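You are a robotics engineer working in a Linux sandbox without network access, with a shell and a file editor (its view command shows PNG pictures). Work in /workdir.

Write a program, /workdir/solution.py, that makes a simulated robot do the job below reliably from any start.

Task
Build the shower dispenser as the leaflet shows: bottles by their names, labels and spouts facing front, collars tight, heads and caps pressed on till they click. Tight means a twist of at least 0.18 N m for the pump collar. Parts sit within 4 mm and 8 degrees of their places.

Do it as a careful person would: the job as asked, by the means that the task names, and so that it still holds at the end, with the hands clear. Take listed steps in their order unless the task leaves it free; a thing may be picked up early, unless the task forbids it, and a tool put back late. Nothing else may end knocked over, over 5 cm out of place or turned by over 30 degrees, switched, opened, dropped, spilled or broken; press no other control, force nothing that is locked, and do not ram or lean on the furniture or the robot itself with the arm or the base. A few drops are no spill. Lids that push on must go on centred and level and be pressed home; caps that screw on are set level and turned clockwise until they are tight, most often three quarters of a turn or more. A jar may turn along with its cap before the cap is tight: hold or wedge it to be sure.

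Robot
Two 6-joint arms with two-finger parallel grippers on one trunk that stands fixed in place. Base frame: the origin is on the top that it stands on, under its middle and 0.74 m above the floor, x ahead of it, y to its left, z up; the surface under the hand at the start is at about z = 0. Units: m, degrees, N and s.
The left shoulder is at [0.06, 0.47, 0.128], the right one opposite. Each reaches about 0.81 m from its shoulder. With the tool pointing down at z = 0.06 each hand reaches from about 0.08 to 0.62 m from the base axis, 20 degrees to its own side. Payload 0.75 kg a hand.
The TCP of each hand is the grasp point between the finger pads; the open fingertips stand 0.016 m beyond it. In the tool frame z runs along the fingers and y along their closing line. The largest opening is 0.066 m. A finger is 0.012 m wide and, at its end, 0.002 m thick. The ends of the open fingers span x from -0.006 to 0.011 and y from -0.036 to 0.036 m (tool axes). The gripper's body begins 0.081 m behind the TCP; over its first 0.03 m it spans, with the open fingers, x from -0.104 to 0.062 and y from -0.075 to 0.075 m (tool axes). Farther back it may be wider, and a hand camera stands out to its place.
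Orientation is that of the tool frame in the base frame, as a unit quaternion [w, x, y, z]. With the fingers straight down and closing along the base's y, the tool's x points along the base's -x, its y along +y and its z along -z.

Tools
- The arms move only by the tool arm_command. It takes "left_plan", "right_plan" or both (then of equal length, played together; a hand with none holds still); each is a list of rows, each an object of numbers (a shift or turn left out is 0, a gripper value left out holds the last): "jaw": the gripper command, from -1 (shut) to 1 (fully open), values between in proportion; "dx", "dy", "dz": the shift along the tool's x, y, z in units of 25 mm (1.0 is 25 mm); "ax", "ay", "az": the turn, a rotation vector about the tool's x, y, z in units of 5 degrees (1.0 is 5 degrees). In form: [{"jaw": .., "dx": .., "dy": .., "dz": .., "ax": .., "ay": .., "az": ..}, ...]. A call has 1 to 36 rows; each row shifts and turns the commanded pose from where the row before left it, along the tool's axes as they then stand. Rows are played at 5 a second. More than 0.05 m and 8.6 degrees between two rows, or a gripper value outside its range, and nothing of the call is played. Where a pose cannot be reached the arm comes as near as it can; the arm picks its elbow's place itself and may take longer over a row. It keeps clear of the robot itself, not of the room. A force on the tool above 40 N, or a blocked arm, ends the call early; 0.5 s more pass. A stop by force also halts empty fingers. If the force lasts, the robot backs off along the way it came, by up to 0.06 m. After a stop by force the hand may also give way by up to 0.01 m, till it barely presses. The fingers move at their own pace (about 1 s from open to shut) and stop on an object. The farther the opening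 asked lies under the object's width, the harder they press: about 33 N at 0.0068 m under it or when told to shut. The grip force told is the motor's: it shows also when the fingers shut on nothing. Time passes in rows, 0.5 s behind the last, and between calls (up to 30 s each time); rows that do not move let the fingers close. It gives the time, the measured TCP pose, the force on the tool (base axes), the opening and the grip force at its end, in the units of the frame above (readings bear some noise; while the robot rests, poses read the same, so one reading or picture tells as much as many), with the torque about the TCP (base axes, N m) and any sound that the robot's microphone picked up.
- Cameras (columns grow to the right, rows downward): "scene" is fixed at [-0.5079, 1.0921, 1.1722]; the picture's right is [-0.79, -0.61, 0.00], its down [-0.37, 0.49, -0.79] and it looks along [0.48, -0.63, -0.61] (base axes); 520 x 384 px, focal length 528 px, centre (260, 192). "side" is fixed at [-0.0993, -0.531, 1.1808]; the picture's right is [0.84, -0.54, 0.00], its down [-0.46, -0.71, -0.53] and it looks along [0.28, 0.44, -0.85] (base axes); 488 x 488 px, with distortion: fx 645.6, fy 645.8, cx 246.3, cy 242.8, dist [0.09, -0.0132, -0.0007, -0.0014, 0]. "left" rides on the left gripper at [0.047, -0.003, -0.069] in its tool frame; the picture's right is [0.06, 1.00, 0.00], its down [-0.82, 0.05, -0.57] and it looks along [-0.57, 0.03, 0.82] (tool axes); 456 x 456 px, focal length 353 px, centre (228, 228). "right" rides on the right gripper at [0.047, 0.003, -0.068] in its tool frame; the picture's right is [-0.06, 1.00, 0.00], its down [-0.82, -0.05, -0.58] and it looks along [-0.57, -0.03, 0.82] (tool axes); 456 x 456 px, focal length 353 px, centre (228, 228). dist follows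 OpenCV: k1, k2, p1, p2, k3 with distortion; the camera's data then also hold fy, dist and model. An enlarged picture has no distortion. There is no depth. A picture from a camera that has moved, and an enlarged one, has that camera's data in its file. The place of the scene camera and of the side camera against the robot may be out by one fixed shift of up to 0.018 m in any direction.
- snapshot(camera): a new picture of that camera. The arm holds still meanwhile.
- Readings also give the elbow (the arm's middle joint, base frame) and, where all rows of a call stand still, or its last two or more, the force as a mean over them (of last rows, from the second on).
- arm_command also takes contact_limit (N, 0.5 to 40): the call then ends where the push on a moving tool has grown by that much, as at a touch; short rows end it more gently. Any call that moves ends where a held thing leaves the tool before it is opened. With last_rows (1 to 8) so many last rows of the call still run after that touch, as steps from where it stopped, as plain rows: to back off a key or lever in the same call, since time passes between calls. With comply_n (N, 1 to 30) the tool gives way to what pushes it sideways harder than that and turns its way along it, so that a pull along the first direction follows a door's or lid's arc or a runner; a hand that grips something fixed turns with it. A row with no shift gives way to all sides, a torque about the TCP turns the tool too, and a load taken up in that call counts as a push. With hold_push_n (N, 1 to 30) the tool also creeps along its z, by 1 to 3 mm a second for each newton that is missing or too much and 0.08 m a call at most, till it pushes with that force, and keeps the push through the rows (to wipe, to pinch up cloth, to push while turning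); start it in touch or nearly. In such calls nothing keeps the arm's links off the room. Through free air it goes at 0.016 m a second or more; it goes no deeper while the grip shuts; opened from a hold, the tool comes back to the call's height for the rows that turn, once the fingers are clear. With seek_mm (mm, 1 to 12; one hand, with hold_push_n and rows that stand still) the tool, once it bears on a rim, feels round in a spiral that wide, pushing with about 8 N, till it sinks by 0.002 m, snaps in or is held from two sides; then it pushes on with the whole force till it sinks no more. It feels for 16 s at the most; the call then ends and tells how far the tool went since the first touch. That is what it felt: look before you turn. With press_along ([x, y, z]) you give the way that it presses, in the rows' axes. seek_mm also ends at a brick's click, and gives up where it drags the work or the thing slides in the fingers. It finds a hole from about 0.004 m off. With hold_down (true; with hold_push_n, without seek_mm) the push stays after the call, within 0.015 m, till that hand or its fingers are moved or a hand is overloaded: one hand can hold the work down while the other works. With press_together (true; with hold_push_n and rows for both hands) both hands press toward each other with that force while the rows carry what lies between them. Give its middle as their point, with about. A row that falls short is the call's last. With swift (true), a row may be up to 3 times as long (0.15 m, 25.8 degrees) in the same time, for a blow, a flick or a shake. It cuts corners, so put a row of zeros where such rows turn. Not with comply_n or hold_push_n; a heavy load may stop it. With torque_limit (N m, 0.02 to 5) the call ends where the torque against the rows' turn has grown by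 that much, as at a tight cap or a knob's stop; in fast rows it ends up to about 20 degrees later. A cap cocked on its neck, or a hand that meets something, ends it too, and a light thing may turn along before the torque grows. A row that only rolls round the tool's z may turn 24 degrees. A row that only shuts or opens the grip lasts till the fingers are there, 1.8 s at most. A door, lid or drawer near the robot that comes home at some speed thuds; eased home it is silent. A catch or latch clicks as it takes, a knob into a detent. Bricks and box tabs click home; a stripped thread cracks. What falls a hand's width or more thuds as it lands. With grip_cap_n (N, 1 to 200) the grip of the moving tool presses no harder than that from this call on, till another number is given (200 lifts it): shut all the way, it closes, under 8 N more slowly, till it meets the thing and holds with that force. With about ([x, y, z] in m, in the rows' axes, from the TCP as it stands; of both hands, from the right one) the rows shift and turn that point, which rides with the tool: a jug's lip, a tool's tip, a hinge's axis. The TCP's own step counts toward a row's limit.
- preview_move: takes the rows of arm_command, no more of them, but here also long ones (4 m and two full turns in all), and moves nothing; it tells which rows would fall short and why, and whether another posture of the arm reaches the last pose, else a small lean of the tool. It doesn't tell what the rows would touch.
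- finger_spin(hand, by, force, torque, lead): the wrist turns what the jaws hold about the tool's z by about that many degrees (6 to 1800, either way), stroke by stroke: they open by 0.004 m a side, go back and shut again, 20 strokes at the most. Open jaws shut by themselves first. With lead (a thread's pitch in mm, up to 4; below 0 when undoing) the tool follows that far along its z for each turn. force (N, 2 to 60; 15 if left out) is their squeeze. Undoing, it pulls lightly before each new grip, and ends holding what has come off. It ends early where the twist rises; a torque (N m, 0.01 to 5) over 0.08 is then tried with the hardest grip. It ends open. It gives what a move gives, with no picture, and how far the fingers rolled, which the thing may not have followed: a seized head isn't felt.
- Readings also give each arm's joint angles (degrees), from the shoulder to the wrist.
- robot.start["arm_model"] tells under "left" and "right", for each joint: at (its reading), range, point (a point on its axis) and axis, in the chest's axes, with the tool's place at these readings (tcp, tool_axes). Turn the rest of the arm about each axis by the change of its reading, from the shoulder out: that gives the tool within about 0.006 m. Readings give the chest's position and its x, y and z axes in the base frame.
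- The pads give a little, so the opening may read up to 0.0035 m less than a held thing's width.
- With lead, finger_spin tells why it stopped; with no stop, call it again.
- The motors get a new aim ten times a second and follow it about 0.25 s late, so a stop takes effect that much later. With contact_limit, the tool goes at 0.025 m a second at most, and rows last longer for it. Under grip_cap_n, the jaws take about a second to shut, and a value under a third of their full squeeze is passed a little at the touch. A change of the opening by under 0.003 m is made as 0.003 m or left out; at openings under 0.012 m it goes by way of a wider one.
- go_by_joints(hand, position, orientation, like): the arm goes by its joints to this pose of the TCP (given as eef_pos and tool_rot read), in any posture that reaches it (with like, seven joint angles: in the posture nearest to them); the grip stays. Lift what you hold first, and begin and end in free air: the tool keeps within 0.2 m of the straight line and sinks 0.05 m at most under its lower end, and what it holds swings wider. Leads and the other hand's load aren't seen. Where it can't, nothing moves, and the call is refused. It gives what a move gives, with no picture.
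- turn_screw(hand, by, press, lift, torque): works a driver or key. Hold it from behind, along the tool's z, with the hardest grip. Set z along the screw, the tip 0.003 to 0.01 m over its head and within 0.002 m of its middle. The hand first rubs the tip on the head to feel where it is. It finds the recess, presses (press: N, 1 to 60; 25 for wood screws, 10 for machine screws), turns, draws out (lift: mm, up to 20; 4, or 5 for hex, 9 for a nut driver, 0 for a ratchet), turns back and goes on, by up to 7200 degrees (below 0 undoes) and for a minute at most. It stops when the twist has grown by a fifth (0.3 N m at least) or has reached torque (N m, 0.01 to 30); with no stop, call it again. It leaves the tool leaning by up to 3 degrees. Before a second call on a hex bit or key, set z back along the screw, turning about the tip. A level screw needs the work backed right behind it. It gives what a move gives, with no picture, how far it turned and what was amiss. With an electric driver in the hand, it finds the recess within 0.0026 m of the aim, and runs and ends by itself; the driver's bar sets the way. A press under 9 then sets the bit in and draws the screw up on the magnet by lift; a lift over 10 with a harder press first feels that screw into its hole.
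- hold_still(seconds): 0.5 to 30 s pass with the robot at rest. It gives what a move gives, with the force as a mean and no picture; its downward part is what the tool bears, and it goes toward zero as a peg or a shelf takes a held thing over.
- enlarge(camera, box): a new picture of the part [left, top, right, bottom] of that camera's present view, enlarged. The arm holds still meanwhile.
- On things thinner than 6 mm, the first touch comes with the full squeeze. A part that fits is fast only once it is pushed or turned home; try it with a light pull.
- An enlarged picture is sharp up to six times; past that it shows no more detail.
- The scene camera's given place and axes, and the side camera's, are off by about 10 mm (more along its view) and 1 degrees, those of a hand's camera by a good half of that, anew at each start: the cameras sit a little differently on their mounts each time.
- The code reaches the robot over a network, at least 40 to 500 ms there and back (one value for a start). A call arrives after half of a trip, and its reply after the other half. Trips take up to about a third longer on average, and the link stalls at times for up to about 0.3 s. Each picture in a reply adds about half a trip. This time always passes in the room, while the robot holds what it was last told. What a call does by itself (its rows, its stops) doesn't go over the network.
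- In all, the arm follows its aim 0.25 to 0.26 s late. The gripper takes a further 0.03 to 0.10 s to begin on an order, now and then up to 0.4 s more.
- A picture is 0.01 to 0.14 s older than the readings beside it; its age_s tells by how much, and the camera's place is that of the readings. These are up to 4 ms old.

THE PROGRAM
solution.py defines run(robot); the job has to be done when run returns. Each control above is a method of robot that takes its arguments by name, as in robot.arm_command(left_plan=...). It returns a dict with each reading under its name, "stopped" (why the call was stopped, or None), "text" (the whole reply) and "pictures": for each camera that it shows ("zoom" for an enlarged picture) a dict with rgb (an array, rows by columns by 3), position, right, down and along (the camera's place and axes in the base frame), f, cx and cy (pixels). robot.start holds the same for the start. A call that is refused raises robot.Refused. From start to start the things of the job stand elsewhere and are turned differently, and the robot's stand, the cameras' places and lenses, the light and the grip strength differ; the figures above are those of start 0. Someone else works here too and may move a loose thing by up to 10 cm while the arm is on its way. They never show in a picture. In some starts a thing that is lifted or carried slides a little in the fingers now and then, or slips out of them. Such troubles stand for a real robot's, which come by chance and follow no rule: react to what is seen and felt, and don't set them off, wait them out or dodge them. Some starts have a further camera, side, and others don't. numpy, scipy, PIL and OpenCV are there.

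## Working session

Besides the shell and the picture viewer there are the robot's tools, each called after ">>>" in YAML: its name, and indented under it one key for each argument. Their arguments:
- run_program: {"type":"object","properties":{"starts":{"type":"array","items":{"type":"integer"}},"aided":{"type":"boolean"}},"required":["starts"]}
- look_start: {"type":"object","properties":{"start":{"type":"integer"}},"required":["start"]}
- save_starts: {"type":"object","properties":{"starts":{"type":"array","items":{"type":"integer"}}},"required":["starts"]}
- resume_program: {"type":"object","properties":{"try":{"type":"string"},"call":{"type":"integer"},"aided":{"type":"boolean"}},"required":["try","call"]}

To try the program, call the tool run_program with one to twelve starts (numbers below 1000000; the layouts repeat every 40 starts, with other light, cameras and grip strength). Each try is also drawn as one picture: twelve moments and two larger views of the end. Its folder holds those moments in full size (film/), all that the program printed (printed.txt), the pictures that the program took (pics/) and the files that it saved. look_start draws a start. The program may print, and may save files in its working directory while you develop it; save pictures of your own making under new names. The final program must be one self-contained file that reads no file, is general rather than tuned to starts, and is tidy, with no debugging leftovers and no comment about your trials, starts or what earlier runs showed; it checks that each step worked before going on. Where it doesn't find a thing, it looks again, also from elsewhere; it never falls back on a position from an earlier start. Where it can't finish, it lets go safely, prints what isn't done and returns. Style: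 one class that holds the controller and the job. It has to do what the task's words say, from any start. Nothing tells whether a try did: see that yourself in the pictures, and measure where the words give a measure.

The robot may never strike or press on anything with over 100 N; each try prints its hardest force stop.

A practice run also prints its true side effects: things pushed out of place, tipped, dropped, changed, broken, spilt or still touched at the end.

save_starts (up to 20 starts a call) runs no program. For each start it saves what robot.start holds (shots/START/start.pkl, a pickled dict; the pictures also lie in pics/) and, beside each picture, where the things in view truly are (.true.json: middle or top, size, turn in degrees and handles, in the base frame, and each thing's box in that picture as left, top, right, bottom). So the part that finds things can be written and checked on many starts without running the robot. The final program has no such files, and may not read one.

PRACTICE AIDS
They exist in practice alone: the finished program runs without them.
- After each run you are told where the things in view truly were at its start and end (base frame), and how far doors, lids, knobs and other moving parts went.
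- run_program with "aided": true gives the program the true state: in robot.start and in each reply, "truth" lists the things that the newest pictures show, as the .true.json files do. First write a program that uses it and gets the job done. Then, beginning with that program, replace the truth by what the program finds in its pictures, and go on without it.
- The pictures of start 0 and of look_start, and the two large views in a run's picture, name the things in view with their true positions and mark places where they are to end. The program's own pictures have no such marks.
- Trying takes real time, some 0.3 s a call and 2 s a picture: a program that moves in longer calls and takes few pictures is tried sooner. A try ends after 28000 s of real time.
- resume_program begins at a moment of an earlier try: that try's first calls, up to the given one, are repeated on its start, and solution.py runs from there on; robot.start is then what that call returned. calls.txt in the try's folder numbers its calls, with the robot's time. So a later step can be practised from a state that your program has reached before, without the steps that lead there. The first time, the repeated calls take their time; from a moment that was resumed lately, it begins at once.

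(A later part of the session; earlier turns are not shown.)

```bash
cd /workdir && wc -l src/*.py && cat src/00_head.py src/10_geometry.py src/20_shapes.py src/22_parts.py src/24_kinds.py
```

```text
   10 src/00_head.py
  167 src/10_geometry.py
  137 src/20_shapes.py
   56 src/22_parts.py
   42 src/24_kinds.py
  220 src/30_vision.py
  200 src/32_search.py
   82 src/35_motion.py
  131 src/37_planning.py
  676 src/40_job.py
 1721 total
"""Builds the shower dispenser with two arms and their hand cameras."""
import itertools
import math
from types import SimpleNamespace as Record

import cv2
import numpy as np
from numpy.linalg import inv, norm, solve
from scipy.spatial.transform import Rotation


# ---------------------------------------------------------------- geometry

ORIGIN = np.eye(4)


def turn(axis, degrees):
    """Pose that turns about the x (0), y (1) or z (2) axis."""
    c, s = math.cos(math.radians(degrees)), math.sin(math.radians(degrees))
    i, j = (axis + 1) % 3, (axis + 2) % 3
    pose = np.eye(4)
    pose[i, i], pose[i, j], pose[j, i], pose[j, j] = c, -s, s, c
    return pose


def at(x=0.0, y=0.0, z=0.0, yaw=0.0):
    pose = turn(2, yaw)
    pose[:3, 3] = x, y, z
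    return pose


def frame(rotation, position):
    pose = np.eye(4)
    pose[:3, :3], pose[:3, 3] = rotation[:3, :3], position
    return pose


def inverse(pose):
    return frame(pose[:3, :3].T, -pose[:3, :3].T @ pose[:3, 3])


def apply(pose, points):
    return np.asarray(points) @ pose[:3, :3].T + pose[:3, 3]


def twist(x):
    """Pose from a shift and a rotation vector."""
    return frame(cv2.Rodrigues(np.asarray(x[3:], float))[0], x[:3])


def untwist(pose):
    return np.concatenate([pose[:3, 3], Rotation.from_matrix(pose[:3, :3]).as_rotvec()])


def bearing(vector):
    return math.degrees(math.atan2(vector[1], vector[0]))


def wrap(degrees):
    return (degrees + 180) % 360 - 180


def tilt(pose):
    return math.degrees(math.acos(np.clip(pose[2, 2], -1, 1)))


def apart(a, b):
    """Level distance between two poses."""
    return norm(a[:2, 3] - b[:2, 3])


def hand_pose(position, heading, lean=0.0, toward=None):
    """Fingers down, the camera looking along heading, the fingers leant toward a bearing."""
    toward = heading if toward is None else toward
    return at(*position, toward) @ turn(1, -lean) @ turn(2, heading - toward) @ turn(1, 180)


# -------------------------------------------------------------- kinematics

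UPPER_ARM, FOREARM, HAND, CRANK = 0.30585, 0.3, 0.1997, 11.227
LOWEST = np.array([-150, -85, 32, -130, 14, -168])
HIGHEST = np.array([150, 66, 170, 130, 122, 168])

# What an arm's readings leave out: joint offsets, sag of shoulder, elbow and wrist, the shift
# of its stand, the shift and turn of its camera, the slant of its stand and the skew of its elbow.
OFFSETS, SAG, STAND, MOUNT = slice(0, 6), slice(6, 9), slice(9, 12), slice(12, 18)
SLANT_X, SLANT_Y, SKEW = 18, 19, 20
ERROR_SPREAD = np.array([5, 1.5, 1.5, 3, 3, 3, 0.5, 0.5, 0.5, 0.05, 0.05, 0.01,
                         0.006, 0.006, 0.012, 0.012, 0.012, 0.012, 0.3, 0.3, 0.3])


def elbow_pose(q):
    return turn(2, q[0]) @ turn(1, q[1] + CRANK) @ at(z=UPPER_ARM)


def forward(q, skew=0.0):
    """Pose of the tool, seen from the shoulder, at these joint angles."""
    fore = elbow_pose(q) @ turn(0, skew) @ turn(1, q[2] - CRANK) @ at(z=FOREARM, yaw=q[3])
    return fore @ turn(1, q[4]) @ at(z=HAND, yaw=q[5])


def backward(pose):
    """Joint angles for a tool pose seen from the shoulder; out of reach, the arm is straight."""
    wrist = pose[:3, 3] - HAND * pose[:3, 2]
    span = min(norm(wrist), UPPER_ARM + FOREARM - 1e-6)
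    bend = math.acos((span**2 - UPPER_ARM**2 - FOREARM**2) / (2 * UPPER_ARM * FOREARM))
    rise = math.acos((span**2 + UPPER_ARM**2 - FOREARM**2) / (2 * UPPER_ARM * span))
    waist = bearing(wrist)
    shoulder = math.degrees(math.atan2(math.hypot(*wrist[:2]), wrist[2]) - rise) - CRANK
    elbow = math.degrees(bend) + CRANK
    rest = (turn(2, waist) @ turn(1, shoulder + elbow))[:3, :3].T @ pose[:3, :3]
    return np.array([waist, shoulder, elbow, bearing(rest[:, 2]), tilt(rest),
                     bearing([-rest[2, 0], rest[2, 1]])])


def joint_errors(q, error):
    upper, fore, hand = np.sin(np.radians([q[1] + CRANK, q[1] + q[2], q[1] + q[2] + q[4]]))
    sag = error[SAG] * [upper + 0.6 * fore, fore + 0.2 * hand, hand]
    return error[OFFSETS] + [0, sag[0], sag[1], 0, sag[2], 0]


def stand_pose(arm, error):
    return at(*(arm.shoulder + error[STAND])) @ turn(0, error[SLANT_X]) @ turn(1, error[SLANT_Y])


def tool_pose(arm, q, error=None):
    """Where the tool truly is when the motors read q."""
    error = arm.error if error is None else error
    return stand_pose(arm, error) @ forward(q + joint_errors(q, error), error[SKEW])


def camera_mount(arm, error=None):
    return arm.mount @ twist((arm.error if error is None else error)[MOUNT])


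def motor_angles(arm, pose):
    """What the motors read when the tool is truly at this pose."""
    q = backward(inverse(stand_pose(arm, arm.error)) @ pose)
    q = q - wrap(backward(forward(q, arm.error[SKEW])) - q)
    return q - joint_errors(q - arm.error[OFFSETS], arm.error)


def within_reach(q):
    return bool((q > LOWEST).all() and (q < HIGHEST).all())


def read_pose(reading, name):
    w, x, y, z = reading[name + "_tool_rot"]
    return frame(Rotation.from_quat([x, y, z, w]).as_matrix(), reading[name + "_eef_pos"])


def jacobian(arm, q, point):
    """Shift (m) and turn (rad) of a point of the tool, in the room, per degree of each joint."""
    here = tool_pose(arm, q) @ at(*point)
    steps = [untwist(inverse(here) @ tool_pose(arm, q + 0.01 * e) @ at(*point)) for e in np.eye(6)]
    return np.kron(np.eye(2), here[:3, :3]) @ np.array(steps).T / 0.01


def calibrate(arm, base):
    """Fit the arm's errors to its camera's sightings of the base and of its own fingers."""
    def misfit(error):
        mount = camera_mount(arm, error)
        rows = []
        for q, seen, weight in arm.sightings:
            camera = mount if q is None else inverse(base) @ tool_pose(arm, q, error) @ mount
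            rows.append(weight @ untwist(camera @ seen))
        return np.array(rows)

    for _ in range(4):
        now = misfit(arm.error)
        trust = 1 / np.sqrt(1 + (now**2).sum(1, keepdims=True) / 25)
        slope = np.array([((misfit(arm.error + 1e-4 * step) - now) * trust).ravel() / 1e-4
                          for step in np.diag(ERROR_SPREAD)]).T
        pull = slope.T @ (now * trust).ravel() + arm.error / ERROR_SPREAD
        arm.error = arm.error - ERROR_SPREAD * solve(slope.T @ slope + np.eye(len(pull)), pull)
    return norm(misfit(arm.error), axis=1)


# ------------------------------------------------------------------ shapes
# A shape has solids (boxes and rods), which hide and obstruct, and edges to look for in
# pictures: rows of a point, its tangent and a sign. With sign 1 the side left of the
# tangent (the inside of a loop seen from above) is the brighter, with -1 the darker.


def line(a, b, count, sign=0):
    a, b = np.array(a, float), np.array(b, float)
    points = a + (b - a) * (np.arange(count)[:, None] + 0.5) / count
    return np.hstack([points, np.tile([*(b - a) / norm(b - a), sign], (count, 1))])


def rectangle(x0, x1, y0, y1, z, along_x, along_y, sign=0):
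    corners = [(x0, y0, z), (x1, y0, z), (x1, y1, z), (x0, y1, z), (x0, y0, z)]
    return np.vstack([line(corners[i], corners[i + 1], along_y if i % 2 else along_x, sign)
                      for i in range(4)])


def ring(x, y, z, radius, count, sign=0):
    angle = np.arange(count) * 2 * np.pi / count
    c, s, one = np.cos(angle), np.sin(angle), np.ones(count)
    return np.c_[x + radius * c, y + radius * s, z * one, -s, c, 0 * one, sign * one]


def box(x0, x1, y0, y1, z0, z1):
    return np.array([[x0, y0, z0], [x1, y1, z1]])


def rod(a, b, radius, count=0, sign=0):
    """A cylinder from a to b, with so many points on either side of its outline."""
    return np.array(a, float), np.array(b, float), radius, count, sign


def shape(edges=(), boxes=(), rods=()):
    girths = [radius * np.sqrt(1 - ((b - a) / norm(b - a)) ** 2) for a, b, radius, _, _ in rods]
    corners = np.vstack([*boxes, *[end + side * girth for part, girth in zip(rods, girths)
                                   for end in part[:2] for side in (1, -1)], *[e[:, :3] for e in edges]])
    return Record(edges=np.vstack([np.zeros((0, 7)), *edges]), boxes=list(boxes), rods=list(rods),
                  bounds=np.array([corners.min(0), corners.max(0)]))


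def joined(members):
    """One shape from shapes and the places that they are shifted to."""
    return shape([form.edges + np.r_[shift, np.zeros(4)] for form, shift in members],
                 [solid + shift for form, shift in members for solid in form.boxes],
                 [(a + shift, b + shift, *rest) for form, shift in members for a, b, *rest in form.rods])


def detail(form, centre, radius):
    """The same solids, with only the edges near a point."""
    return shape([form.edges[norm(form.edges[:, :3] - centre, axis=1) < radius]], form.boxes,
                 [(a, b, girth, count * (norm((a + b) / 2 - centre) < radius), sign)
                  for a, b, girth, count, sign in form.rods])


def outline(form, eye):
    """All edges of a shape as seen from eye, hidden or not."""
    edges = [form.edges]
    for a, b, radius, count, sign in form.rods:
        if count:
            axis = (b - a) / norm(b - a)
            toward = eye - a - axis * ((eye - a) @ axis)
            near = min(radius / norm(toward), 1)
            toward /= norm(toward)
            aside = math.sqrt(1 - near**2) * np.cross(axis, toward)
            right, left = radius * (near * toward + aside), radius * (near * toward - aside)
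            edges += [line(a + right, b + right, count, sign), line(b + left, a + left, count, sign)]
    return np.vstack(edges)


def hidden(form, eye, points, margin):
    """Which points the shape, grown by margin, hides from eye."""
    rays = points - eye + 1e-10
    result = np.zeros(len(points), bool)
    for low, high in form.boxes:
        t0, t1 = (low - margin - eye) / rays, (high + margin - eye) / rays
        result |= np.minimum(t0, t1).max(1).clip(0) < np.maximum(t0, t1).min(1).clip(None, 1)
    for a, b, radius, _, _ in form.rods:
        axis = (b - a) / norm(b - a)
        rise, height = rays @ axis, (eye - a) @ axis
        across, offset = rays - rise[:, None] * axis, eye - a - height * axis
        square, dot = (across**2).sum(1), across @ offset
        root = np.sqrt((dot**2 - square * (offset @ offset - (radius + margin) ** 2)).clip(0))
        t0, t1 = (-margin - height) / rise, (norm(b - a) + margin - height) / rise
        enter = np.maximum((-dot - root) / square, np.minimum(t0, t1)).clip(0)
        result |= enter < np.minimum((root - dot) / square, np.maximum(t0, t1)).clip(None, 1)
    return result


def distance(form, points):
    """How far each point lies outside the shape's solids."""
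    result = np.full(len(points), np.inf)
    beyond = [np.maximum(low - points, points - high) for low, high in form.boxes]
    for a, b, radius, _, _ in form.rods:
        axis, offset = (b - a) / norm(b - a), points - (a + b) / 2
        height = offset @ axis
        across = norm(offset - height[:, None] * axis, axis=1)
        beyond.append(np.stack([across - radius, abs(height) - norm(b - a) / 2], 1))
    for gaps in beyond:
        result = np.minimum(result, norm(gaps.clip(0), axis=1) + gaps.max(1).clip(None, 0))
    return result


# The base's frame lies on the table under the middle pocket, x to the back, y to the left.
DECK, KERB, RIM, SHOULDER, PIN = 0.021, 0.027, 0.034, 0.11, 0.1286
PITCH, POST, TROUGH = 0.072, 0.113, -0.056
BASE = shape(
    [rectangle(-0.0777, 0.0376, -0.1247, 0.1247, DECK, 20, 40),
     *[line((0.0376, y, 0.003), (-0.0777, y, 0.003), 10) for y in (-0.1247, 0.1247)],
     rectangle(-0.074, -0.038, -0.1, 0.1, KERB, 4, 16, 1),
     *[rectangle(-0.028, 0.028, y - 0.028, y + 0.028, RIM, 8, 8, 1) for y in (-PITCH, 0, PITCH)],
     *[ring(0, y, z, r, 10) for y in (-POST, POST) for z, r in ((SHOULDER, 0.0058), (PIN, 0.0034))]],
    [box(-0.0777, 0.0376, -0.1247, 0.1247, 0.003, DECK), box(-0.074, -0.038, -0.1, 0.1, DECK, KERB),
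     *[box(-0.028, 0.028, y - 0.028, y + 0.028, DECK, RIM) for y in (-PITCH, 0, PITCH)]],
    [*[rod((0, y, DECK), (0, y, SHOULDER), 0.0058, 16) for y in (-POST, POST)],
     *[rod((0, y, SHOULDER), (0, y, PIN), 0.0034, 6) for y in (-POST, POST)]])

# Corners of a finger (tool x, outward from its pad, tool z): at its tip and at its root.
FINGER_TIP = np.array([[-0.0011, -0.0001, 0.0163], [0.0085, -0.0001, 0.0163],
                       [0.0085, 0.002, 0.0163], [-0.0011, 0.002, 0.0163]])
FINGER_ROOT = np.array([[-0.0183, 0.0047, -0.03], [0.0177, 0.0047, -0.03],
                        [0.0177, 0.0225, -0.03], [-0.0183, 0.0225, -0.03]])


def finger_corners(opening, side):
    return [(corners + [0, opening / 2, 0]) * [1, side, 1] for corners in (FINGER_TIP, FINGER_ROOT)]


def finger_shape(opening):
    edges = []
    for side in (1, -1):
        tip, root = finger_corners(opening, side)
        for a, b, count in ((root[2], tip[2], 30), (tip[1], tip[0], 10), (tip[0], root[0], 30)):
            edges.append(line(a, b, count, -side))
    return shape(edges)


# Parts stand upright in their frames, turned as they are to end: labels and spouts toward -x.


def rounded_square(half, corner, z):
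    flat = half - corner
    quarter = np.vstack([line((half, -flat, z), (half, flat, z), 7), ring(flat, flat, z, corner, 16)[1:4]])
    return np.vstack([np.c_[apply(side, quarter[:, :3]), apply(side, quarter[:, 3:6]), quarter[:, 6]]
                      for side in SIDES])


SIDES = [turn(2, yaw) for yaw in (0, 90, 180, 270)]
BOTTLE = shape(
    [rounded_square(0.0229, 0.009, 0.0007), rounded_square(0.02, 0.008, 0.088),
     ring(0, 0, 0.112, 0.0097, 24), ring(0, 0, 0.112, 0.011, 16)],
    [box(-x, x, -y, y, 0.003, top) for half, top in ((0.023, 0.0823), (0.0195, 0.0879))
     for x, y in ((half, 0.014), (0.014, half))],
    [rod((0, 0, 0.088), (0, 0, 0.112), 0.0109), rod((0, 0, 0.098), (0, 0, 0.108), 0.012, 6),
     *[rod(*apply(side, [(0.014, 0.014, 0.003), (0.014, 0.014, 0.0823)]), 0.009, 14) for side in SIDES],
     *[rod(*apply(side, [(0.021, -0.013, 0.082), (0.021, 0.013, 0.082)]), 0.002, 10) for side in SIDES]])
GRID = shape([rectangle(-0.013, 0.013, -0.095, 0.095, z, 10, 30, 1) for z in (0.0005, 0.0135)]
             + [rectangle(-0.009, 0.009, y - 0.001, y + 0.001, 0.014, 1, 1, -1)
                for y in np.arange(-0.084, 0.085, 0.008)],
             [box(-0.013, 0.013, -0.095, 0.095, 0.0005, 0.0135)])
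BAR = shape([rectangle(-0.02, 0.02, -0.124, 0.124, 0.008, 8, 50)]
            + [ring(0, y, 0.008, 0.0135, 24) for y in (-PITCH, 0, PITCH)]
            + [ring(0, y, 0.008, 0.0042, 10) for y in (-POST, POST)],
            [box(-0.02, 0.02, -0.124, 0.124, 0, 0.008)])
CAP = shape([ring(0, 0, 0, 0.00886, 20), ring(0, 0, 0.014, 0.00886, 20), ring(0, 0, 0.016, 0.0069, 16)],
            rods=[rod((0, 0, 0), (0, 0, 0.014), 0.00886, 4), rod((0, 0, 0.014), (0, 0, 0.016), 0.0069)])
FLANGE = 0.097
PUMP = shape([ring(0, 0, 0.099, 0.0115, 36, -1), ring(0, 0, 0.116, 0.0056, 10),
              ring(0, 0, 0.117, 0.003, 8), ring(0, 0, 0.126, 0.003, 10)],
             rods=[rod((0, 0, 0), (0, 0, 0.069), 0.002, 12), rod((0, 0, 0.069), (0, 0, FLANGE), 0.007, 10),
                   rod((0, 0, FLANGE), (0, 0, 0.099), 0.0115), rod((0, 0, 0.099), (0, 0, 0.116), 0.0056, 6, -1),
                   rod((0, 0, 0.117), (0, 0, 0.126), 0.003, 5)])
COLLAR = shape([ring(0, 0, 0.016, 0.015, 24), ring(0, 0, 0.016, 0.0067, 24)],
               rods=[rod((0, 0, 0), (0, 0, 0.016), 0.016)])
SPOUT = box(-0.0394, -0.01, -0.0033, 0.0033, 0.0119, 0.0165)
HEAD = shape([ring(0, 0, 0, 0.0103, 20, -1), ring(0, 0, 0.018, 0.009, 20),
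              *[line((-0.0395, -0.0025, z), (-0.0395, 0.0025, z), 3) for z in (0.0118, 0.0166)]], [SPOUT],
             [rod((0, 0, 0), (0, 0, 0.015), 0.0103, 4, -1), rod((0, 0, 0.015), (0, 0, 0.018), 0.0089),
              *[rod((-0.0385, y, z), (-0.011, y, z), 0.0014, 10)
                for y in (-0.0024, 0.0024) for z in (0.0128, 0.0156)]])
RACK_TOP = 0.108
RACK = shape([rectangle(-0.04, 0.04, -0.085, 0.085, z, 8, 16) for z in (0, 0.006)]
             + [rectangle(-0.025, 0.025, -0.085, 0.085, RACK_TOP, 8, 24)]
             + [line((x, y, 0.006), (x, y, RACK_TOP), 10) for x in (-0.025, 0.025) for y in (-0.085, 0.085)],
             [box(-0.04, 0.04, -0.085, 0.085, 0, 0.006), box(-0.025, 0.025, -0.085, 0.085, 0.006, RACK_TOP)])
LEAFLET = shape([line((0, -0.21, 0), (0, 0.21, 0), 40),
                 *[line((0, y, 0), (0, y, 0.297), 30) for y in (-0.21, 0.21)]],
                [box(0, 0.02, -0.21, 0.21, 0, 0.3)])
MAST = shape(rods=[rod((0, 0, 0), (0, 0, 0.052), 0.048), rod((0, 0, 0.052), (0, 0, 0.125), 0.04),
                   rod((-0.012, 0, 0.125), (-0.16, 0, 0.57), 0.02)])
ARM_FOOT = shape(boxes=[box(-0.2, 0, -0.1, 0.1, 0, 0.07)], rods=[rod((0, 0, 0), (0, 0, 0.02), 0.105),
                                                                rod((0, 0, 0), (0, 0, 0.15), 0.075)])


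def kind(name, form, colour, period, seats=(), **handling):
    """A kind of thing, with the turn that leaves it the same and its seats on the base.

    width: how wide it is where it is gripped; tip: how high the fingertips then stand on it;
    headings: the ways it can be gripped. Heights over its seat: lift, to which it is carried;
    entry, at which it may first touch; rest, at which it waits to be pressed or screwed home.
    """
    usual = dict(headings=range(0, 360, min(period, 180)), yaws=(0, period), lift=0.045, rest=0.0,
                 stances=[np.eye(4)], clicks=False)
    return Record(name=name, form=form, colour=colour, period=period, seats=seats, **{**usual, **handling})


def make_part(kind, pose, rack=None, hole=None):
    """A thing on the table. It is lost while its place is unknown, vouched for once a search has
    found it where it was thought to be, and fast once it is fixed in its seat."""
    return Record(kind=kind, pose=pose, lost=pose is None, vouched=False, seat=None, fast=False,
                  rack=rack, home=rack, hole=hole, in_hand=None, tried=[])


FLOOR, NECK = 0.022, 0.134
POCKETS = (PITCH, 0, -PITCH)
DRIP_GRID = kind("drip grid", GRID, "pale", 180, [at(TROUGH, 0, FLOOR)], width=0.026, tip=0.0075, entry=0.006)
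SHAMPOO, CONDITIONER, SHOWER_GEL = BOTTLES = [
    kind(name + " bottle", BOTTLE, colour, 360, [at(0, y, FLOOR)], yaws=(0, 90),
         width=0.046, tip=0.06, lift=0.125, entry=0.013)
    for name, colour, y in zip(("shampoo", "conditioner", "shower gel"), ("amber", "pale", "teal"), POCKETS)]
LOCK_BAR = kind("lock bar", BAR, "pale", 180, [at(z=0.111)], width=0.04, tip=0.0015, entry=0.023)
LOCK_CAP = kind("lock cap", CAP, "red", 15, [at(0, y, 0.119) for y in (POST, -POST)],
                width=0.018, tip=0.003, entry=0.01, rest=0.001, clicks=True)
SOAP_PUMP = kind("pump", PUMP, None, 15, [at(0, y, NECK - FLANGE) for y in POCKETS],
                 width=0.012, tip=0.1015, lift=0.112, entry=FLANGE)
PUMP_COLLAR = kind("pump collar", COLLAR, "pale", 15, [at(0, y, 0.123) for y in POCKETS],
                   width=0.032, tip=0.003, lift=0.06, entry=0.034, rest=0.009)
PUMP_HEAD = kind("pump head", HEAD, "black", 360, [at(0, y, 0.153) for y in POCKETS],
                 headings=[heading for heading in range(0, 360, 15) if abs(heading % 180 - 90) <= 30],
                 width=0.021, tip=0.002, entry=0.01, rest=0.005, clicks=True)
PUMP_RACK = kind("pump rack", RACK, "amber", 180)
RACK_HOLES = [at(0, y, RACK_TOP - FLANGE) for y in (-0.05, 0, 0.05)]
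LEAFLET_STAND = kind("leaflet", LEAFLET, "pale", 360, yaws=(-45, 45), stances=[turn(1, 28)])
STEPS = [DRIP_GRID, *BOTTLES[::-1], LOCK_BAR, LOCK_CAP, SOAP_PUMP, PUMP_COLLAR, PUMP_HEAD]
```

```bash
cd /workdir && cat src/30_vision.py src/32_search.py
```

```text
# ------------------------------------------------------------------ vision

TABLE_COLOUR = np.array([125, 155, 178], np.float32)


def camera_frame(picture):
    u, _, v = np.linalg.svd(np.c_[picture["right"], picture["down"], picture["along"]])
    return frame(u @ v, picture["position"])


def make_view(arm, picture, opening):
    """A hand camera's picture, with the motor angles and finger opening that go with it."""
    smooth = cv2.GaussianBlur(np.asarray(picture["rgb"], np.float32), (0, 0), 0.7)
    q = backward(at(*-arm.shoulder) @ camera_frame(picture) @ inverse(arm.mount))
    return place_view(Record(arm=arm, q=q, opening=opening, rgb=smooth, tone=np.log(smooth + 40),
                             f=picture["f"], centre=np.array([picture["cx"], picture["cy"]]) - 0.5,
                             colours=None))


def place_view(view):
    """Bring the view's pose, and the part of it that the fingers leave free, up to date."""
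    mount = camera_mount(view.arm)
    view.pose = tool_pose(view.arm, view.q) @ mount
    view.free = np.ones(view.rgb.shape[:2], np.uint8)
    for side in (1, -1):
        tip, root = finger_corners(view.opening, side)
        corners = pixels(view, apply(inverse(mount), np.vstack([tip, tip + 1.3 * (root - tip)])))
        cv2.fillConvexPoly(view.free, cv2.convexHull(corners.round().astype(np.int32)), 0)
    view.free = cv2.erode(view.free, np.ones((9, 9), np.uint8), borderValue=0)
    return view


def pixels(view, points):
    """Picture coordinates of points given in the camera's frame."""
    return points[..., :2] / np.maximum(points[..., 2:], 1e-3) * view.f + view.centre


def sample(image, where, method=cv2.INTER_LINEAR):
    where = where.astype(np.float32)
    return cv2.remap(image, where[..., 0], where[..., 1], method)


def visible_edges(view, form, pose, others=()):
    """Edge points of a shape that the view shows, with their pixels, normals and signs."""
    relative = inverse(view.pose) @ pose
    eye = inverse(relative)[:3, 3]
    edges = outline(form, eye)
    points = edges[:, :3]
    where = pixels(view, apply(relative, points))
    tangent = pixels(view, apply(relative, points + 1e-4 * edges[:, 3:6])) - where
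    normal = tangent[:, ::-1] * [1, -1] / (norm(tangent, axis=1, keepdims=True) + 1e-12)
    keep = (sample(view.free, where[None], cv2.INTER_NEAREST)[0] > 0)
    keep &= ~hidden(form, eye, points, -0.0001)
    for other, place in others:
        into = inverse(place) @ pose
        keep &= ~hidden(other, apply(into, eye), apply(into, points), 0.0005)
    return Record(index=np.flatnonzero(keep), points=points[keep], where=where[keep],
                  normal=normal[keep], sign=edges[keep, 6])


def nearest_edges(view, edges, reach):
    """For each edge point, how far along its normal the picture has an edge, and how clear a one."""
    steps = np.arange(-reach - 1, reach + 1.01, 0.5)
    across = edges.where[:, None] + edges.normal[:, None] * steps[:, None]
    along = edges.normal[:, None, ::-1] * [1, -1]
    profile = sum(sample(view.tone, across + k * along, cv2.INTER_CUBIC) for k in (-1.5, 0, 1.5)) / 3
    change = profile[:, 2:] - profile[:, :-2]
    inside = ((across > 3) & (across < np.array(view.free.shape[::-1]) - 4)).all(2)[:, 1:-1]
    strength = norm(change, axis=2) * (change.sum(2) * edges.sign[:, None] >= 0) * inside
    before, here, after = strength[:, :-2], strength[:, 1:-1], strength[:, 2:]
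    score = (here >= before) * (here > after) * here * np.exp(-0.5 * (steps[2:-2] / reach) ** 2)
    best = np.arange(len(score)), score.argmax(1)
    shift = 0.25 * (before - after)[best] / np.minimum((before - 2 * here + after)[best], -1e-6)
    found = score[best] > 0
    return (steps[2:-2][best[1]] + shift) * found, np.minimum(here[best] / 0.08, 1) * found


def fit(views, form, pose, spread, reaches=(6, 4, 3, 2, 2), others=(), prior=None, pivot=ORIGIN):
    """Move a shape until its edges lie on those in the views.

    spread is how far it may leave its prior pose along (m) and about (degrees) the axes of pivot,
    a frame fixed to it. The result's quality is the share of its visible edge points that were found.
    """
    prior = pose if prior is None else prior
    lever = np.array([untwist(inverse(pivot) @ twist(1e-6 * step) @ pivot) for step in np.eye(6)]) / 1e-6
    stiffness = lever / (np.r_[spread[:3], np.radians(spread[3:])] + 1e-6) ** 2 @ lever.T
    result = Record(pose=pose, quality=0.0, count=0, information=np.zeros((6, 6)))
    for reach in reaches:
        rows = [np.zeros((0, 8))]
        for view in views:
            edges = visible_edges(view, form, pose, others)
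            if len(edges.points):
                relative = inverse(view.pose) @ pose
                seen = apply(relative, edges.points)
                depth = -(edges.normal * seen[:, :2]).sum(1) / seen[:, 2]
                shift = np.c_[edges.normal, depth] * view.f / seen[:, 2:] @ relative[:3, :3]
                rows.append(np.column_stack([shift, np.cross(edges.points, shift),
                                             *nearest_edges(view, edges, reach)]))
        rows = np.vstack(rows)
        if len(rows) < 8:
            return result
        slope, gap, clear = rows[:, :6], rows[:, 6], rows[:, 7]
        away, step = untwist(inverse(prior) @ pose), np.zeros(6)
        for scale in (1, 0.6, 0.4, 0.3, 0.3):
            weighted = slope.T * clear / (1 + ((gap - slope @ step) / (scale * reach)) ** 2) ** 2
            step = solve(weighted @ slope + stiffness, weighted @ gap - stiffness @ away)
        pose = pose @ twist(step)
        result = Record(pose=pose, quality=np.mean(clear * (abs(gap - slope @ step) < 0.4 * reach)),
                        count=len(rows), information=weighted @ slope)
    return result


def edge_maps(view):
    """How much of an edge the picture has at each pixel, for twelve directions."""
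    gx = cv2.Sobel(view.tone, cv2.CV_32F, 1, 0, scale=1 / 8)
    gy = cv2.Sobel(view.tone, cv2.CV_32F, 0, 1, scale=1 / 8)
    xx, xy, yy = (gx * gx).sum(2), (gx * gy).sum(2), (gy * gy).sum(2)
    direction = 0.5 * np.arctan2(2 * xy, xx - yy)
    strength = (xx + yy) / (xx + yy + 0.06**2) * view.free
    return [cv2.GaussianBlur(strength * (np.cos(direction - k * np.pi / 12) ** 12 - 0.25), (0, 0), 1.5)
            for k in range(12)]


def peaks(score, window):
    """Rows and columns of a map's local maxima, the highest first."""
    places = np.argwhere(score >= cv2.dilate(score, np.ones((window, window), np.uint8)))
    return places[np.argsort(-score[tuple(places.T)])]


def slide(view, form, poses, axes, reach, others=()):
    """Shift each pose along two axes to where its edges match the view; the best come first."""
    maps, scored = np.array(edge_maps(view)), []
    for pose in poses:
        edges = visible_edges(view, form, pose, others)
        if len(edges.points) >= 8:
            layers = (np.arctan2(*edges.normal.T[::-1]) * 12 / np.pi).round().astype(int) % 12
            seen = apply(inverse(view.pose) @ pose, edges.points).astype(np.float32)
            count = int(np.clip(1.4 * reach * view.f / np.median(seen[:, 2]), 3, 45))
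            shifts = np.dstack(np.meshgrid(*[np.linspace(-reach, reach, count)] * 2)) @ axes
            where = pixels(view, seen + np.float32(shifts @ view.pose[:3, :3])[:, :, None])
            where = where.round().astype(int).clip(0, np.array(view.free.shape[::-1]) - 1)
            score = maps[layers, where[..., 1], where[..., 0]].sum(2)
            scored += [(score[i, j], at(*shifts[i, j]) @ pose) for i, j in peaks(score, 5)[:4]]
    return [pose for _, pose in sorted(scored, key=lambda item: -item[0])]


def best_fit(view, form, starts, prior, spread, others=(), pivot=ORIGIN):
    depth = norm(apply(prior, form.bounds.mean(0)) - view.pose[:3, 3])
    fine = max(2, round(0.0008 * view.f / depth))
    fits = [fit([view], form, start, spread, (2 * fine, 2 * fine, fine + 1, fine, fine), others, prior, pivot)
            for start in [prior] + starts[:4]]
    return max(fits, key=lambda found: (found.quality + 0.03 * (found is fits[0])) * found.count**0.5)


def refit(view, form, pose, spread, others=()):
    """Fit a shape that stands near a pose, from the best starts that spread allows."""
    step = math.degrees(0.003 / abs(form.bounds[:, :2]).max())
    turns, rises = int(2 * spread[5] / step), int(2.1 * spread[2] / 0.003)
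    poses = [pose @ at(z=0.003 * i, yaw=step * k)
             for i in range(-rises, rises + 1) for k in range(-turns, turns + 1)]
    return best_fit(view, form, slide(view, form, poses, np.eye(3)[:2], 3 * spread[0], others),
                    pose, spread, others)


def table_colour(view):
    """The colour of the bare table in a view; it tells the view's light."""
    colours = view.rgb[::4, ::4][view.free[::4, ::4] > 0] + 1
    red, green, blue = colours.T
    bluish = colours[(blue > 1.1 * red) & (green > 1.04 * red) & (blue > 0.98 * green) & (green > 50)]
    return np.median(bluish, 0) if len(bluish) > 600 else TABLE_COLOUR


def sighting(q, view, found, slack=0.0003):
    """A fitted pose in the camera's frame, with its weight."""
    spread = 4 * inv(found.information + np.diag([1e2] * 3 + [1.0] * 3))
    spread += np.diag(np.repeat([slack, 4 * slack], 3) ** 2)
    return q, inverse(view.pose) @ found.pose, np.linalg.cholesky(inv(spread)).T


def sight_fingers(arm, views):
    """Find the camera's place on the hand from the fingers, which stay sharp in the mean picture."""
    mean = np.mean([view.rgb for view in views], 0)
    view = Record(tone=np.log(mean + 200) * 3, free=np.pad(np.ones_like(views[0].free)[8:, 8:], 4),
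                  f=views[0].f, centre=views[0].centre, pose=arm.mount)
    form = finger_shape(views[0].opening)
    found = max((fit([view], form, at(*arm.mount[:3, 2] * farther), (0.01,) * 3 + (0.3,) * 3,
                     (50, 30, 15, 8, 4, 3), prior=np.eye(4))
                 for farther in np.arange(-0.03, 0.031, 0.01)), key=lambda f: f.quality * f.count)
    return sighting(None, view, found, 0.0005)


def sight_base(view, guess, rough):
    """Fit the base freely in one view."""
    starts = [guess]
    if rough:
        toward = (guess[:3, 3] - view.pose[:3, 3]) / norm(guess[:3, 3] - view.pose[:3, 3])
        starts = slide(view, BASE, [at(*toward * nearer) @ guess @ turn(2, yaw)
                                    for yaw in np.arange(-6, 7, 2)
                                    for nearer in np.arange(-0.03, 0.031, 0.01)],
                       view.pose[:3, :2].T, 0.024)[:6]
    return max((fit([view], BASE, start, (0.03,) * 3 + (6,) * 3, (6, 6, 4, 4, 3, 2, 2))
                for start in starts or [guess]), key=lambda found: found.quality)


def spot_base(views):
    """Where the dark grey base is, roughly, and the view that shows it best."""
    xs, ys = np.arange(0.1, 0.45, 0.004), np.arange(-0.35, 0.35, 0.004)
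    grid = np.stack([*np.meshgrid(xs, ys, indexing="ij"), np.full((len(xs), len(ys)), 0.02)], -1)
    best = []
    for view in views:
        tone = np.log((view.rgb + 5) / (table_colour(view) + 5))
        warmth = tone[..., 0] - tone[..., 2]
        grey = ((warmth > 0.17) & (warmth < 0.8) & (tone[..., 1] < -0.3)).astype(np.float32)
        above = sample((grey - 0.5) * view.free, pixels(view, apply(inverse(view.pose), grid)))
        score = cv2.blur(above, (62, 29)) - 0.78 * cv2.blur(above, (72, 39))
        x, y, _ = grid[np.unravel_index(score.argmax(), score.shape)]
        best.append((score.max(), at(x + 0.02, y), view))
    return max(best, key=lambda item: item[0])[1:]



# --------------------------------------------------------------- searching

TABLE = np.array([[-0.04, -0.58], [0.66, 0.7]])
CELL = 0.0025


def filled(mask, growth=1):
    """A mask without holes; a patch is made convex if it grows less than so many times by that."""
    mask = cv2.morphologyEx(mask.astype(np.uint8), cv2.MORPH_OPEN, np.ones((2, 2), np.uint8))
    for patch in cv2.findContours(mask, cv2.RETR_EXTERNAL, cv2.CHAIN_APPROX_SIMPLE)[0]:
        hull = cv2.convexHull(patch)
        cv2.fillPoly(mask, [hull if cv2.contourArea(hull) < growth * cv2.contourArea(patch) else patch], 1)
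    return mask


def colour_mask(view, colour):
    if view.colours is None:
        red, green, blue = np.moveaxis(np.log((view.rgb + 5) / (table_colour(view) + 5)), 2, 0)
        view.colours = {
            "pale": filled((red - blue > 0.18) & (red - blue < 0.8) & (green > -0.35)),
            "amber": filled((green - blue > 0.45) & (red - green > 0.25) & (red > -0.7), 2),
            "teal": filled(red - green < -0.4, 2),
            "red": (red - green > 0.55) & (green - blue < 0.8 * (red - green)),
            "black": (green < -0.6) & (abs(red - green) < 0.6) & (green - blue < 0.45)}
    return np.float32(view.colours[colour] * view.free)


def plane(xs, ys, z):
    return np.float32(np.dstack([*np.meshgrid(xs, ys, indexing="ij"), np.full((len(xs), len(ys)), z)]))


def evidence(views, colour, points):
    """For each point of a map, the share of the views in which it has a colour."""
    coloured, seen = 0, 0.1
    for view in views:
        local = apply(np.float32(inverse(view.pose)), points)
        where, weight = pixels(view, local), 0.1 / (local**2).sum(-1)
        coloured += weight * sample(colour_mask(view, colour), where)
        seen += weight * sample(np.float32(view.free), where)
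    return coloured / seen


def spot(views, kind, stance, region):
    """Poses in a region at which a thing would match the colours seen, the likeliest first."""
    xs, ys = (np.arange(low, high, CELL) for low, high in region.T)
    corners = apply(stance, list(itertools.product(*kind.form.bounds.T)))
    top, radius = corners[:, 2].max(), norm(corners[:, :2], axis=1).max() + 0.012
    span = CELL * np.arange(-int(radius / CELL), int(radius / CELL) + 1)
    turns = [turn(2, yaw) @ stance for yaw in np.arange(*kind.yaws, math.degrees(0.008 / radius))]
    levels = [0.8 * top] if top < 0.03 else [0.005, 0.7 * top] if top < 0.2 else [0.002]
    scores = np.zeros((len(turns), len(xs), len(ys)), np.float32)
    for z in levels:
        above = evidence(views, kind.colour, plane(xs, ys, z))
        for score, pose in zip(scores, turns):
            gap = distance(kind.form, apply(inverse(pose), plane(span, span, z)).reshape(-1, 3))
            inside, around = gap < 0.0005, (gap > 0.002) & (gap < 0.012)
            pattern = inside / max(inside.sum(), 1) - around / around.sum()
            score += cv2.filter2D(above, -1, pattern.reshape(len(span), -1) / len(levels),
                                  borderType=cv2.BORDER_CONSTANT)
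    best = scores.max(0)
    return [at(xs[i], ys[j]) @ turns[scores[:, i, j].argmax()]
            for i, j in peaks(best, 11)[:40] if best[i, j] > 0.15]


def filling(form, step=0.004):
    """Points spread through a shape's solids."""
    step = max(step, np.prod(np.ptp(form.bounds, axis=0)) ** (1 / 3) / 10)
    points = np.array(list(itertools.product(*[np.arange(low + step / 2, high, step)
                                               for low, high in form.bounds.T])))
    return points[distance(form, points) < 0]


def best_views(views, form, pose, others, count):
    """The views that show most of a shape, and largest."""
    def worth(view):
        shown = len(visible_edges(view, form, pose, others).points)
        return shown**2 / norm(view.pose[:3, 3] - pose[:3, 3])
    return sorted(views, key=worth, reverse=True)[:count]


def contrast(view, kind, pose, others):
    """By how much a thing's colour is commoner within its silhouette than around it."""
    corners = apply(inverse(view.pose) @ pose, list(itertools.product(*kind.form.bounds.T)))
    depth, where = corners[:, 2].mean(), pixels(view, corners)
    rim = 0.008 * view.f / max(depth, 0.02)
    window = np.clip([where.min(0) - rim, where.max(0) + rim], 0, view.free.shape[::-1])
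    where = np.dstack(np.meshgrid(*np.linspace(*window, 50).T))
    rays = np.c_[((where - view.centre) / view.f).reshape(-1, 2), np.ones(2500)]

    def hits(form, place, length, margin):
        into = inverse(place) @ view.pose
        return hidden(form, into[:3, 3], apply(into, rays * length), margin)

    free = sample(view.free, where, cv2.INTER_NEAREST).ravel() > 0
    whole = hits(kind.form, pose, 2, -0.0005)
    inside, around = whole & free, hits(kind.form, pose, 2, 0.007) & ~hits(kind.form, pose, 2, 0.002) & free
    for form, place in others:
        inside &= ~hits(form, place, 0.9 * depth, 0)
        around &= ~hits(form, place, 2, 0.002)
    coloured = sample(colour_mask(view, kind.colour), where).ravel()
    return (coloured @ inside / max(inside.sum(), 0.3 * whole.sum(), 1)
            - (coloured @ around + 2) / (around.sum() + 8))


def overhang(view, kind, pose, others):
    """How far the colour of a long part lies along its length from where a pose has it."""
    (_, low, _), (half, high, top) = kind.form.bounds
    if high - low < 0.1:
        return 0.0
    shifts, ys = np.arange(-0.11, 0.11, 0.002), np.arange(low - 0.11, high + 0.11, 0.002)
    eye, points = view.pose[:3, 3], apply(pose, plane([-0.8 * half, 0.8 * half], ys, top).reshape(-1, 3))
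    where = pixels(view, apply(inverse(view.pose), points))[None]
    votes = ((2 * sample(colour_mask(view, kind.colour), where) - 1) * sample(view.free, where))[0]
    for form, place in others:
        votes *= ~hidden(form, apply(inverse(place), eye), apply(inverse(place), 2 * points - eye), 0.003)
    votes = votes.reshape(2, -1).mean(0)
    return max(shifts, key=lambda shift: votes[(ys > low + shift) & (ys < high + shift)].sum() - 50 * abs(shift))


def examine(view, kind, pose, others, slack=0.003):
    """Fit a thing that lies near a pose, and tell from edges and colour how sure it is."""
    swing = 0 if kind.period < 90 and tilt(pose) % 180 < 1 else min(slack / abs(kind.form.bounds[:, :2]).max(), 0.15)
    found = refit(view, kind.form, pose, (slack, slack, 0.0012, 0.3, 0.3, math.degrees(swing)), others)
    found.cover = contrast(view, kind, found.pose, others) if kind.colour else found.quality + 0.25
    found.sure = max(found.cover, 0) * min(found.quality + 0.4, 1)
    return found


def in_fingers(view, kind, tool, in_hand, around=None):
    """Fit a held part. Unless it still stands among the things around it, it may have slid down
    between the pads or swung about them; a head may also have rolled."""
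    def swung(angles):
        drops = np.arange(0, min(kind.form.bounds[1, 2] - kind.tip, 0.03), 0.012)
        return [at(z=-drop) @ tool @ at(*PADS) @ turn(1, angle) @ at(*-PADS) @ in_hand
                for angle in angles for drop in drops]

    def fitted(start, swing):
        spread = (0.001, 0.0007, 0.001, 0.3, 0.2 if around else swing, 1)
        return best_fit(view, kind.form, [], start, spread, around or (), inverse(start) @ tool @ at(*PADS))

    best = fitted(tool @ in_hand, 0.7)
    rolled = [tool @ in_hand @ turn(2, yaw) for yaw in (range(-30, 31, 3) if kind is PUMP_HEAD else [0])]
    for poses in [rolled] if around else [rolled + swung(range(-24, 25, 4)), swung(range(-96, 97, 6))]:
        moved = [fitted(start, 3) for start in
                 slide(view, kind.form, poses, tool[:3, [0, 2]].T, 0.009, around or ())[:6]]
        best = max([best] + moved, key=lambda found: found.quality + 0.13 * (found is best))
        if best.quality > 0.55:
            break
    return best


def room_around(form, pose, others):
    points = apply(pose, filling(form))
    return clearances(others, [np.c_[points, np.zeros(len(points))]])[0]


def find(views, kind, others, count=1, region=TABLE):
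    """The poses of up to so many things of a kind, where no other known thing stands."""
    found = []
    for stance in kind.stances:
        places = (pose for pose in spot(views, kind, stance, region)
                  if room_around(kind.form, pose, others) > -0.002)
        for pose in itertools.islice(places, count + 5):
            if sum(match.sure > 0.8 for match in found) < count:
                found.append(max((examine(view, kind, pose, others)
                                  for view in best_views(views, kind.form, pose, others, 2)),
                                 key=lambda match: match.sure))
    poses = []
    for match in sorted(found, key=lambda match: -match.sure):
        if match.sure > 0.55 and room_around(kind.form, match.pose, [(kind.form, p) for p in poses]) > 0:
            poses.append(match.pose)
    return poses[:count]


def lettering(view, pose, others):
    """How strongly a bottle's front shows the three lines of a label, and how well the view sees it."""
    heights = np.linspace(0.024, 0.067, 30)
    patch = apply(pose, plane(heights, np.linspace(-0.008, 0.008, 9), -0.0232)[..., ::-1])
    eye, where = view.pose[:3, 3], pixels(view, apply(inverse(view.pose), patch))
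    sight = eye - patch.mean((0, 1))
    facing = -pose[:3, 0] @ sight / norm(sight)
    if facing < 0.17 or not sample(view.free, where, cv2.INTER_NEAREST).all() or any(
            hidden(form, apply(inverse(place), eye), apply(inverse(place), patch.reshape(-1, 3)), 0.004).any()
            for form, place in others):
        return 0.0, 0.0
    profile = np.log(sample(view.rgb, where).mean((1, 2)) + 5)
    profile -= np.polyval(np.polyfit(heights, profile, 3), heights)
    return 2 * abs(np.mean(profile * np.exp(2j * np.pi * heights / 0.0148))), facing / norm(sight) ** 2


def label_marks(views, pose, others):
    """For each side of a bottle, 1 or more if it bears the label, near -1 if blank and 0 if unseen."""
    marks = []
    for side in SIDES:
        strength, worth = np.transpose([lettering(view, pose @ side, others) for view in views])
        weights = worth.clip(0, 6) ** 2 * ((worth > 2) | (worth > 1.2) & (strength > 0.024))
        marks.append(np.average(strength, weights=weights) / 0.016 - 1 if weights.any() else 0)
    return np.array(marks)
```

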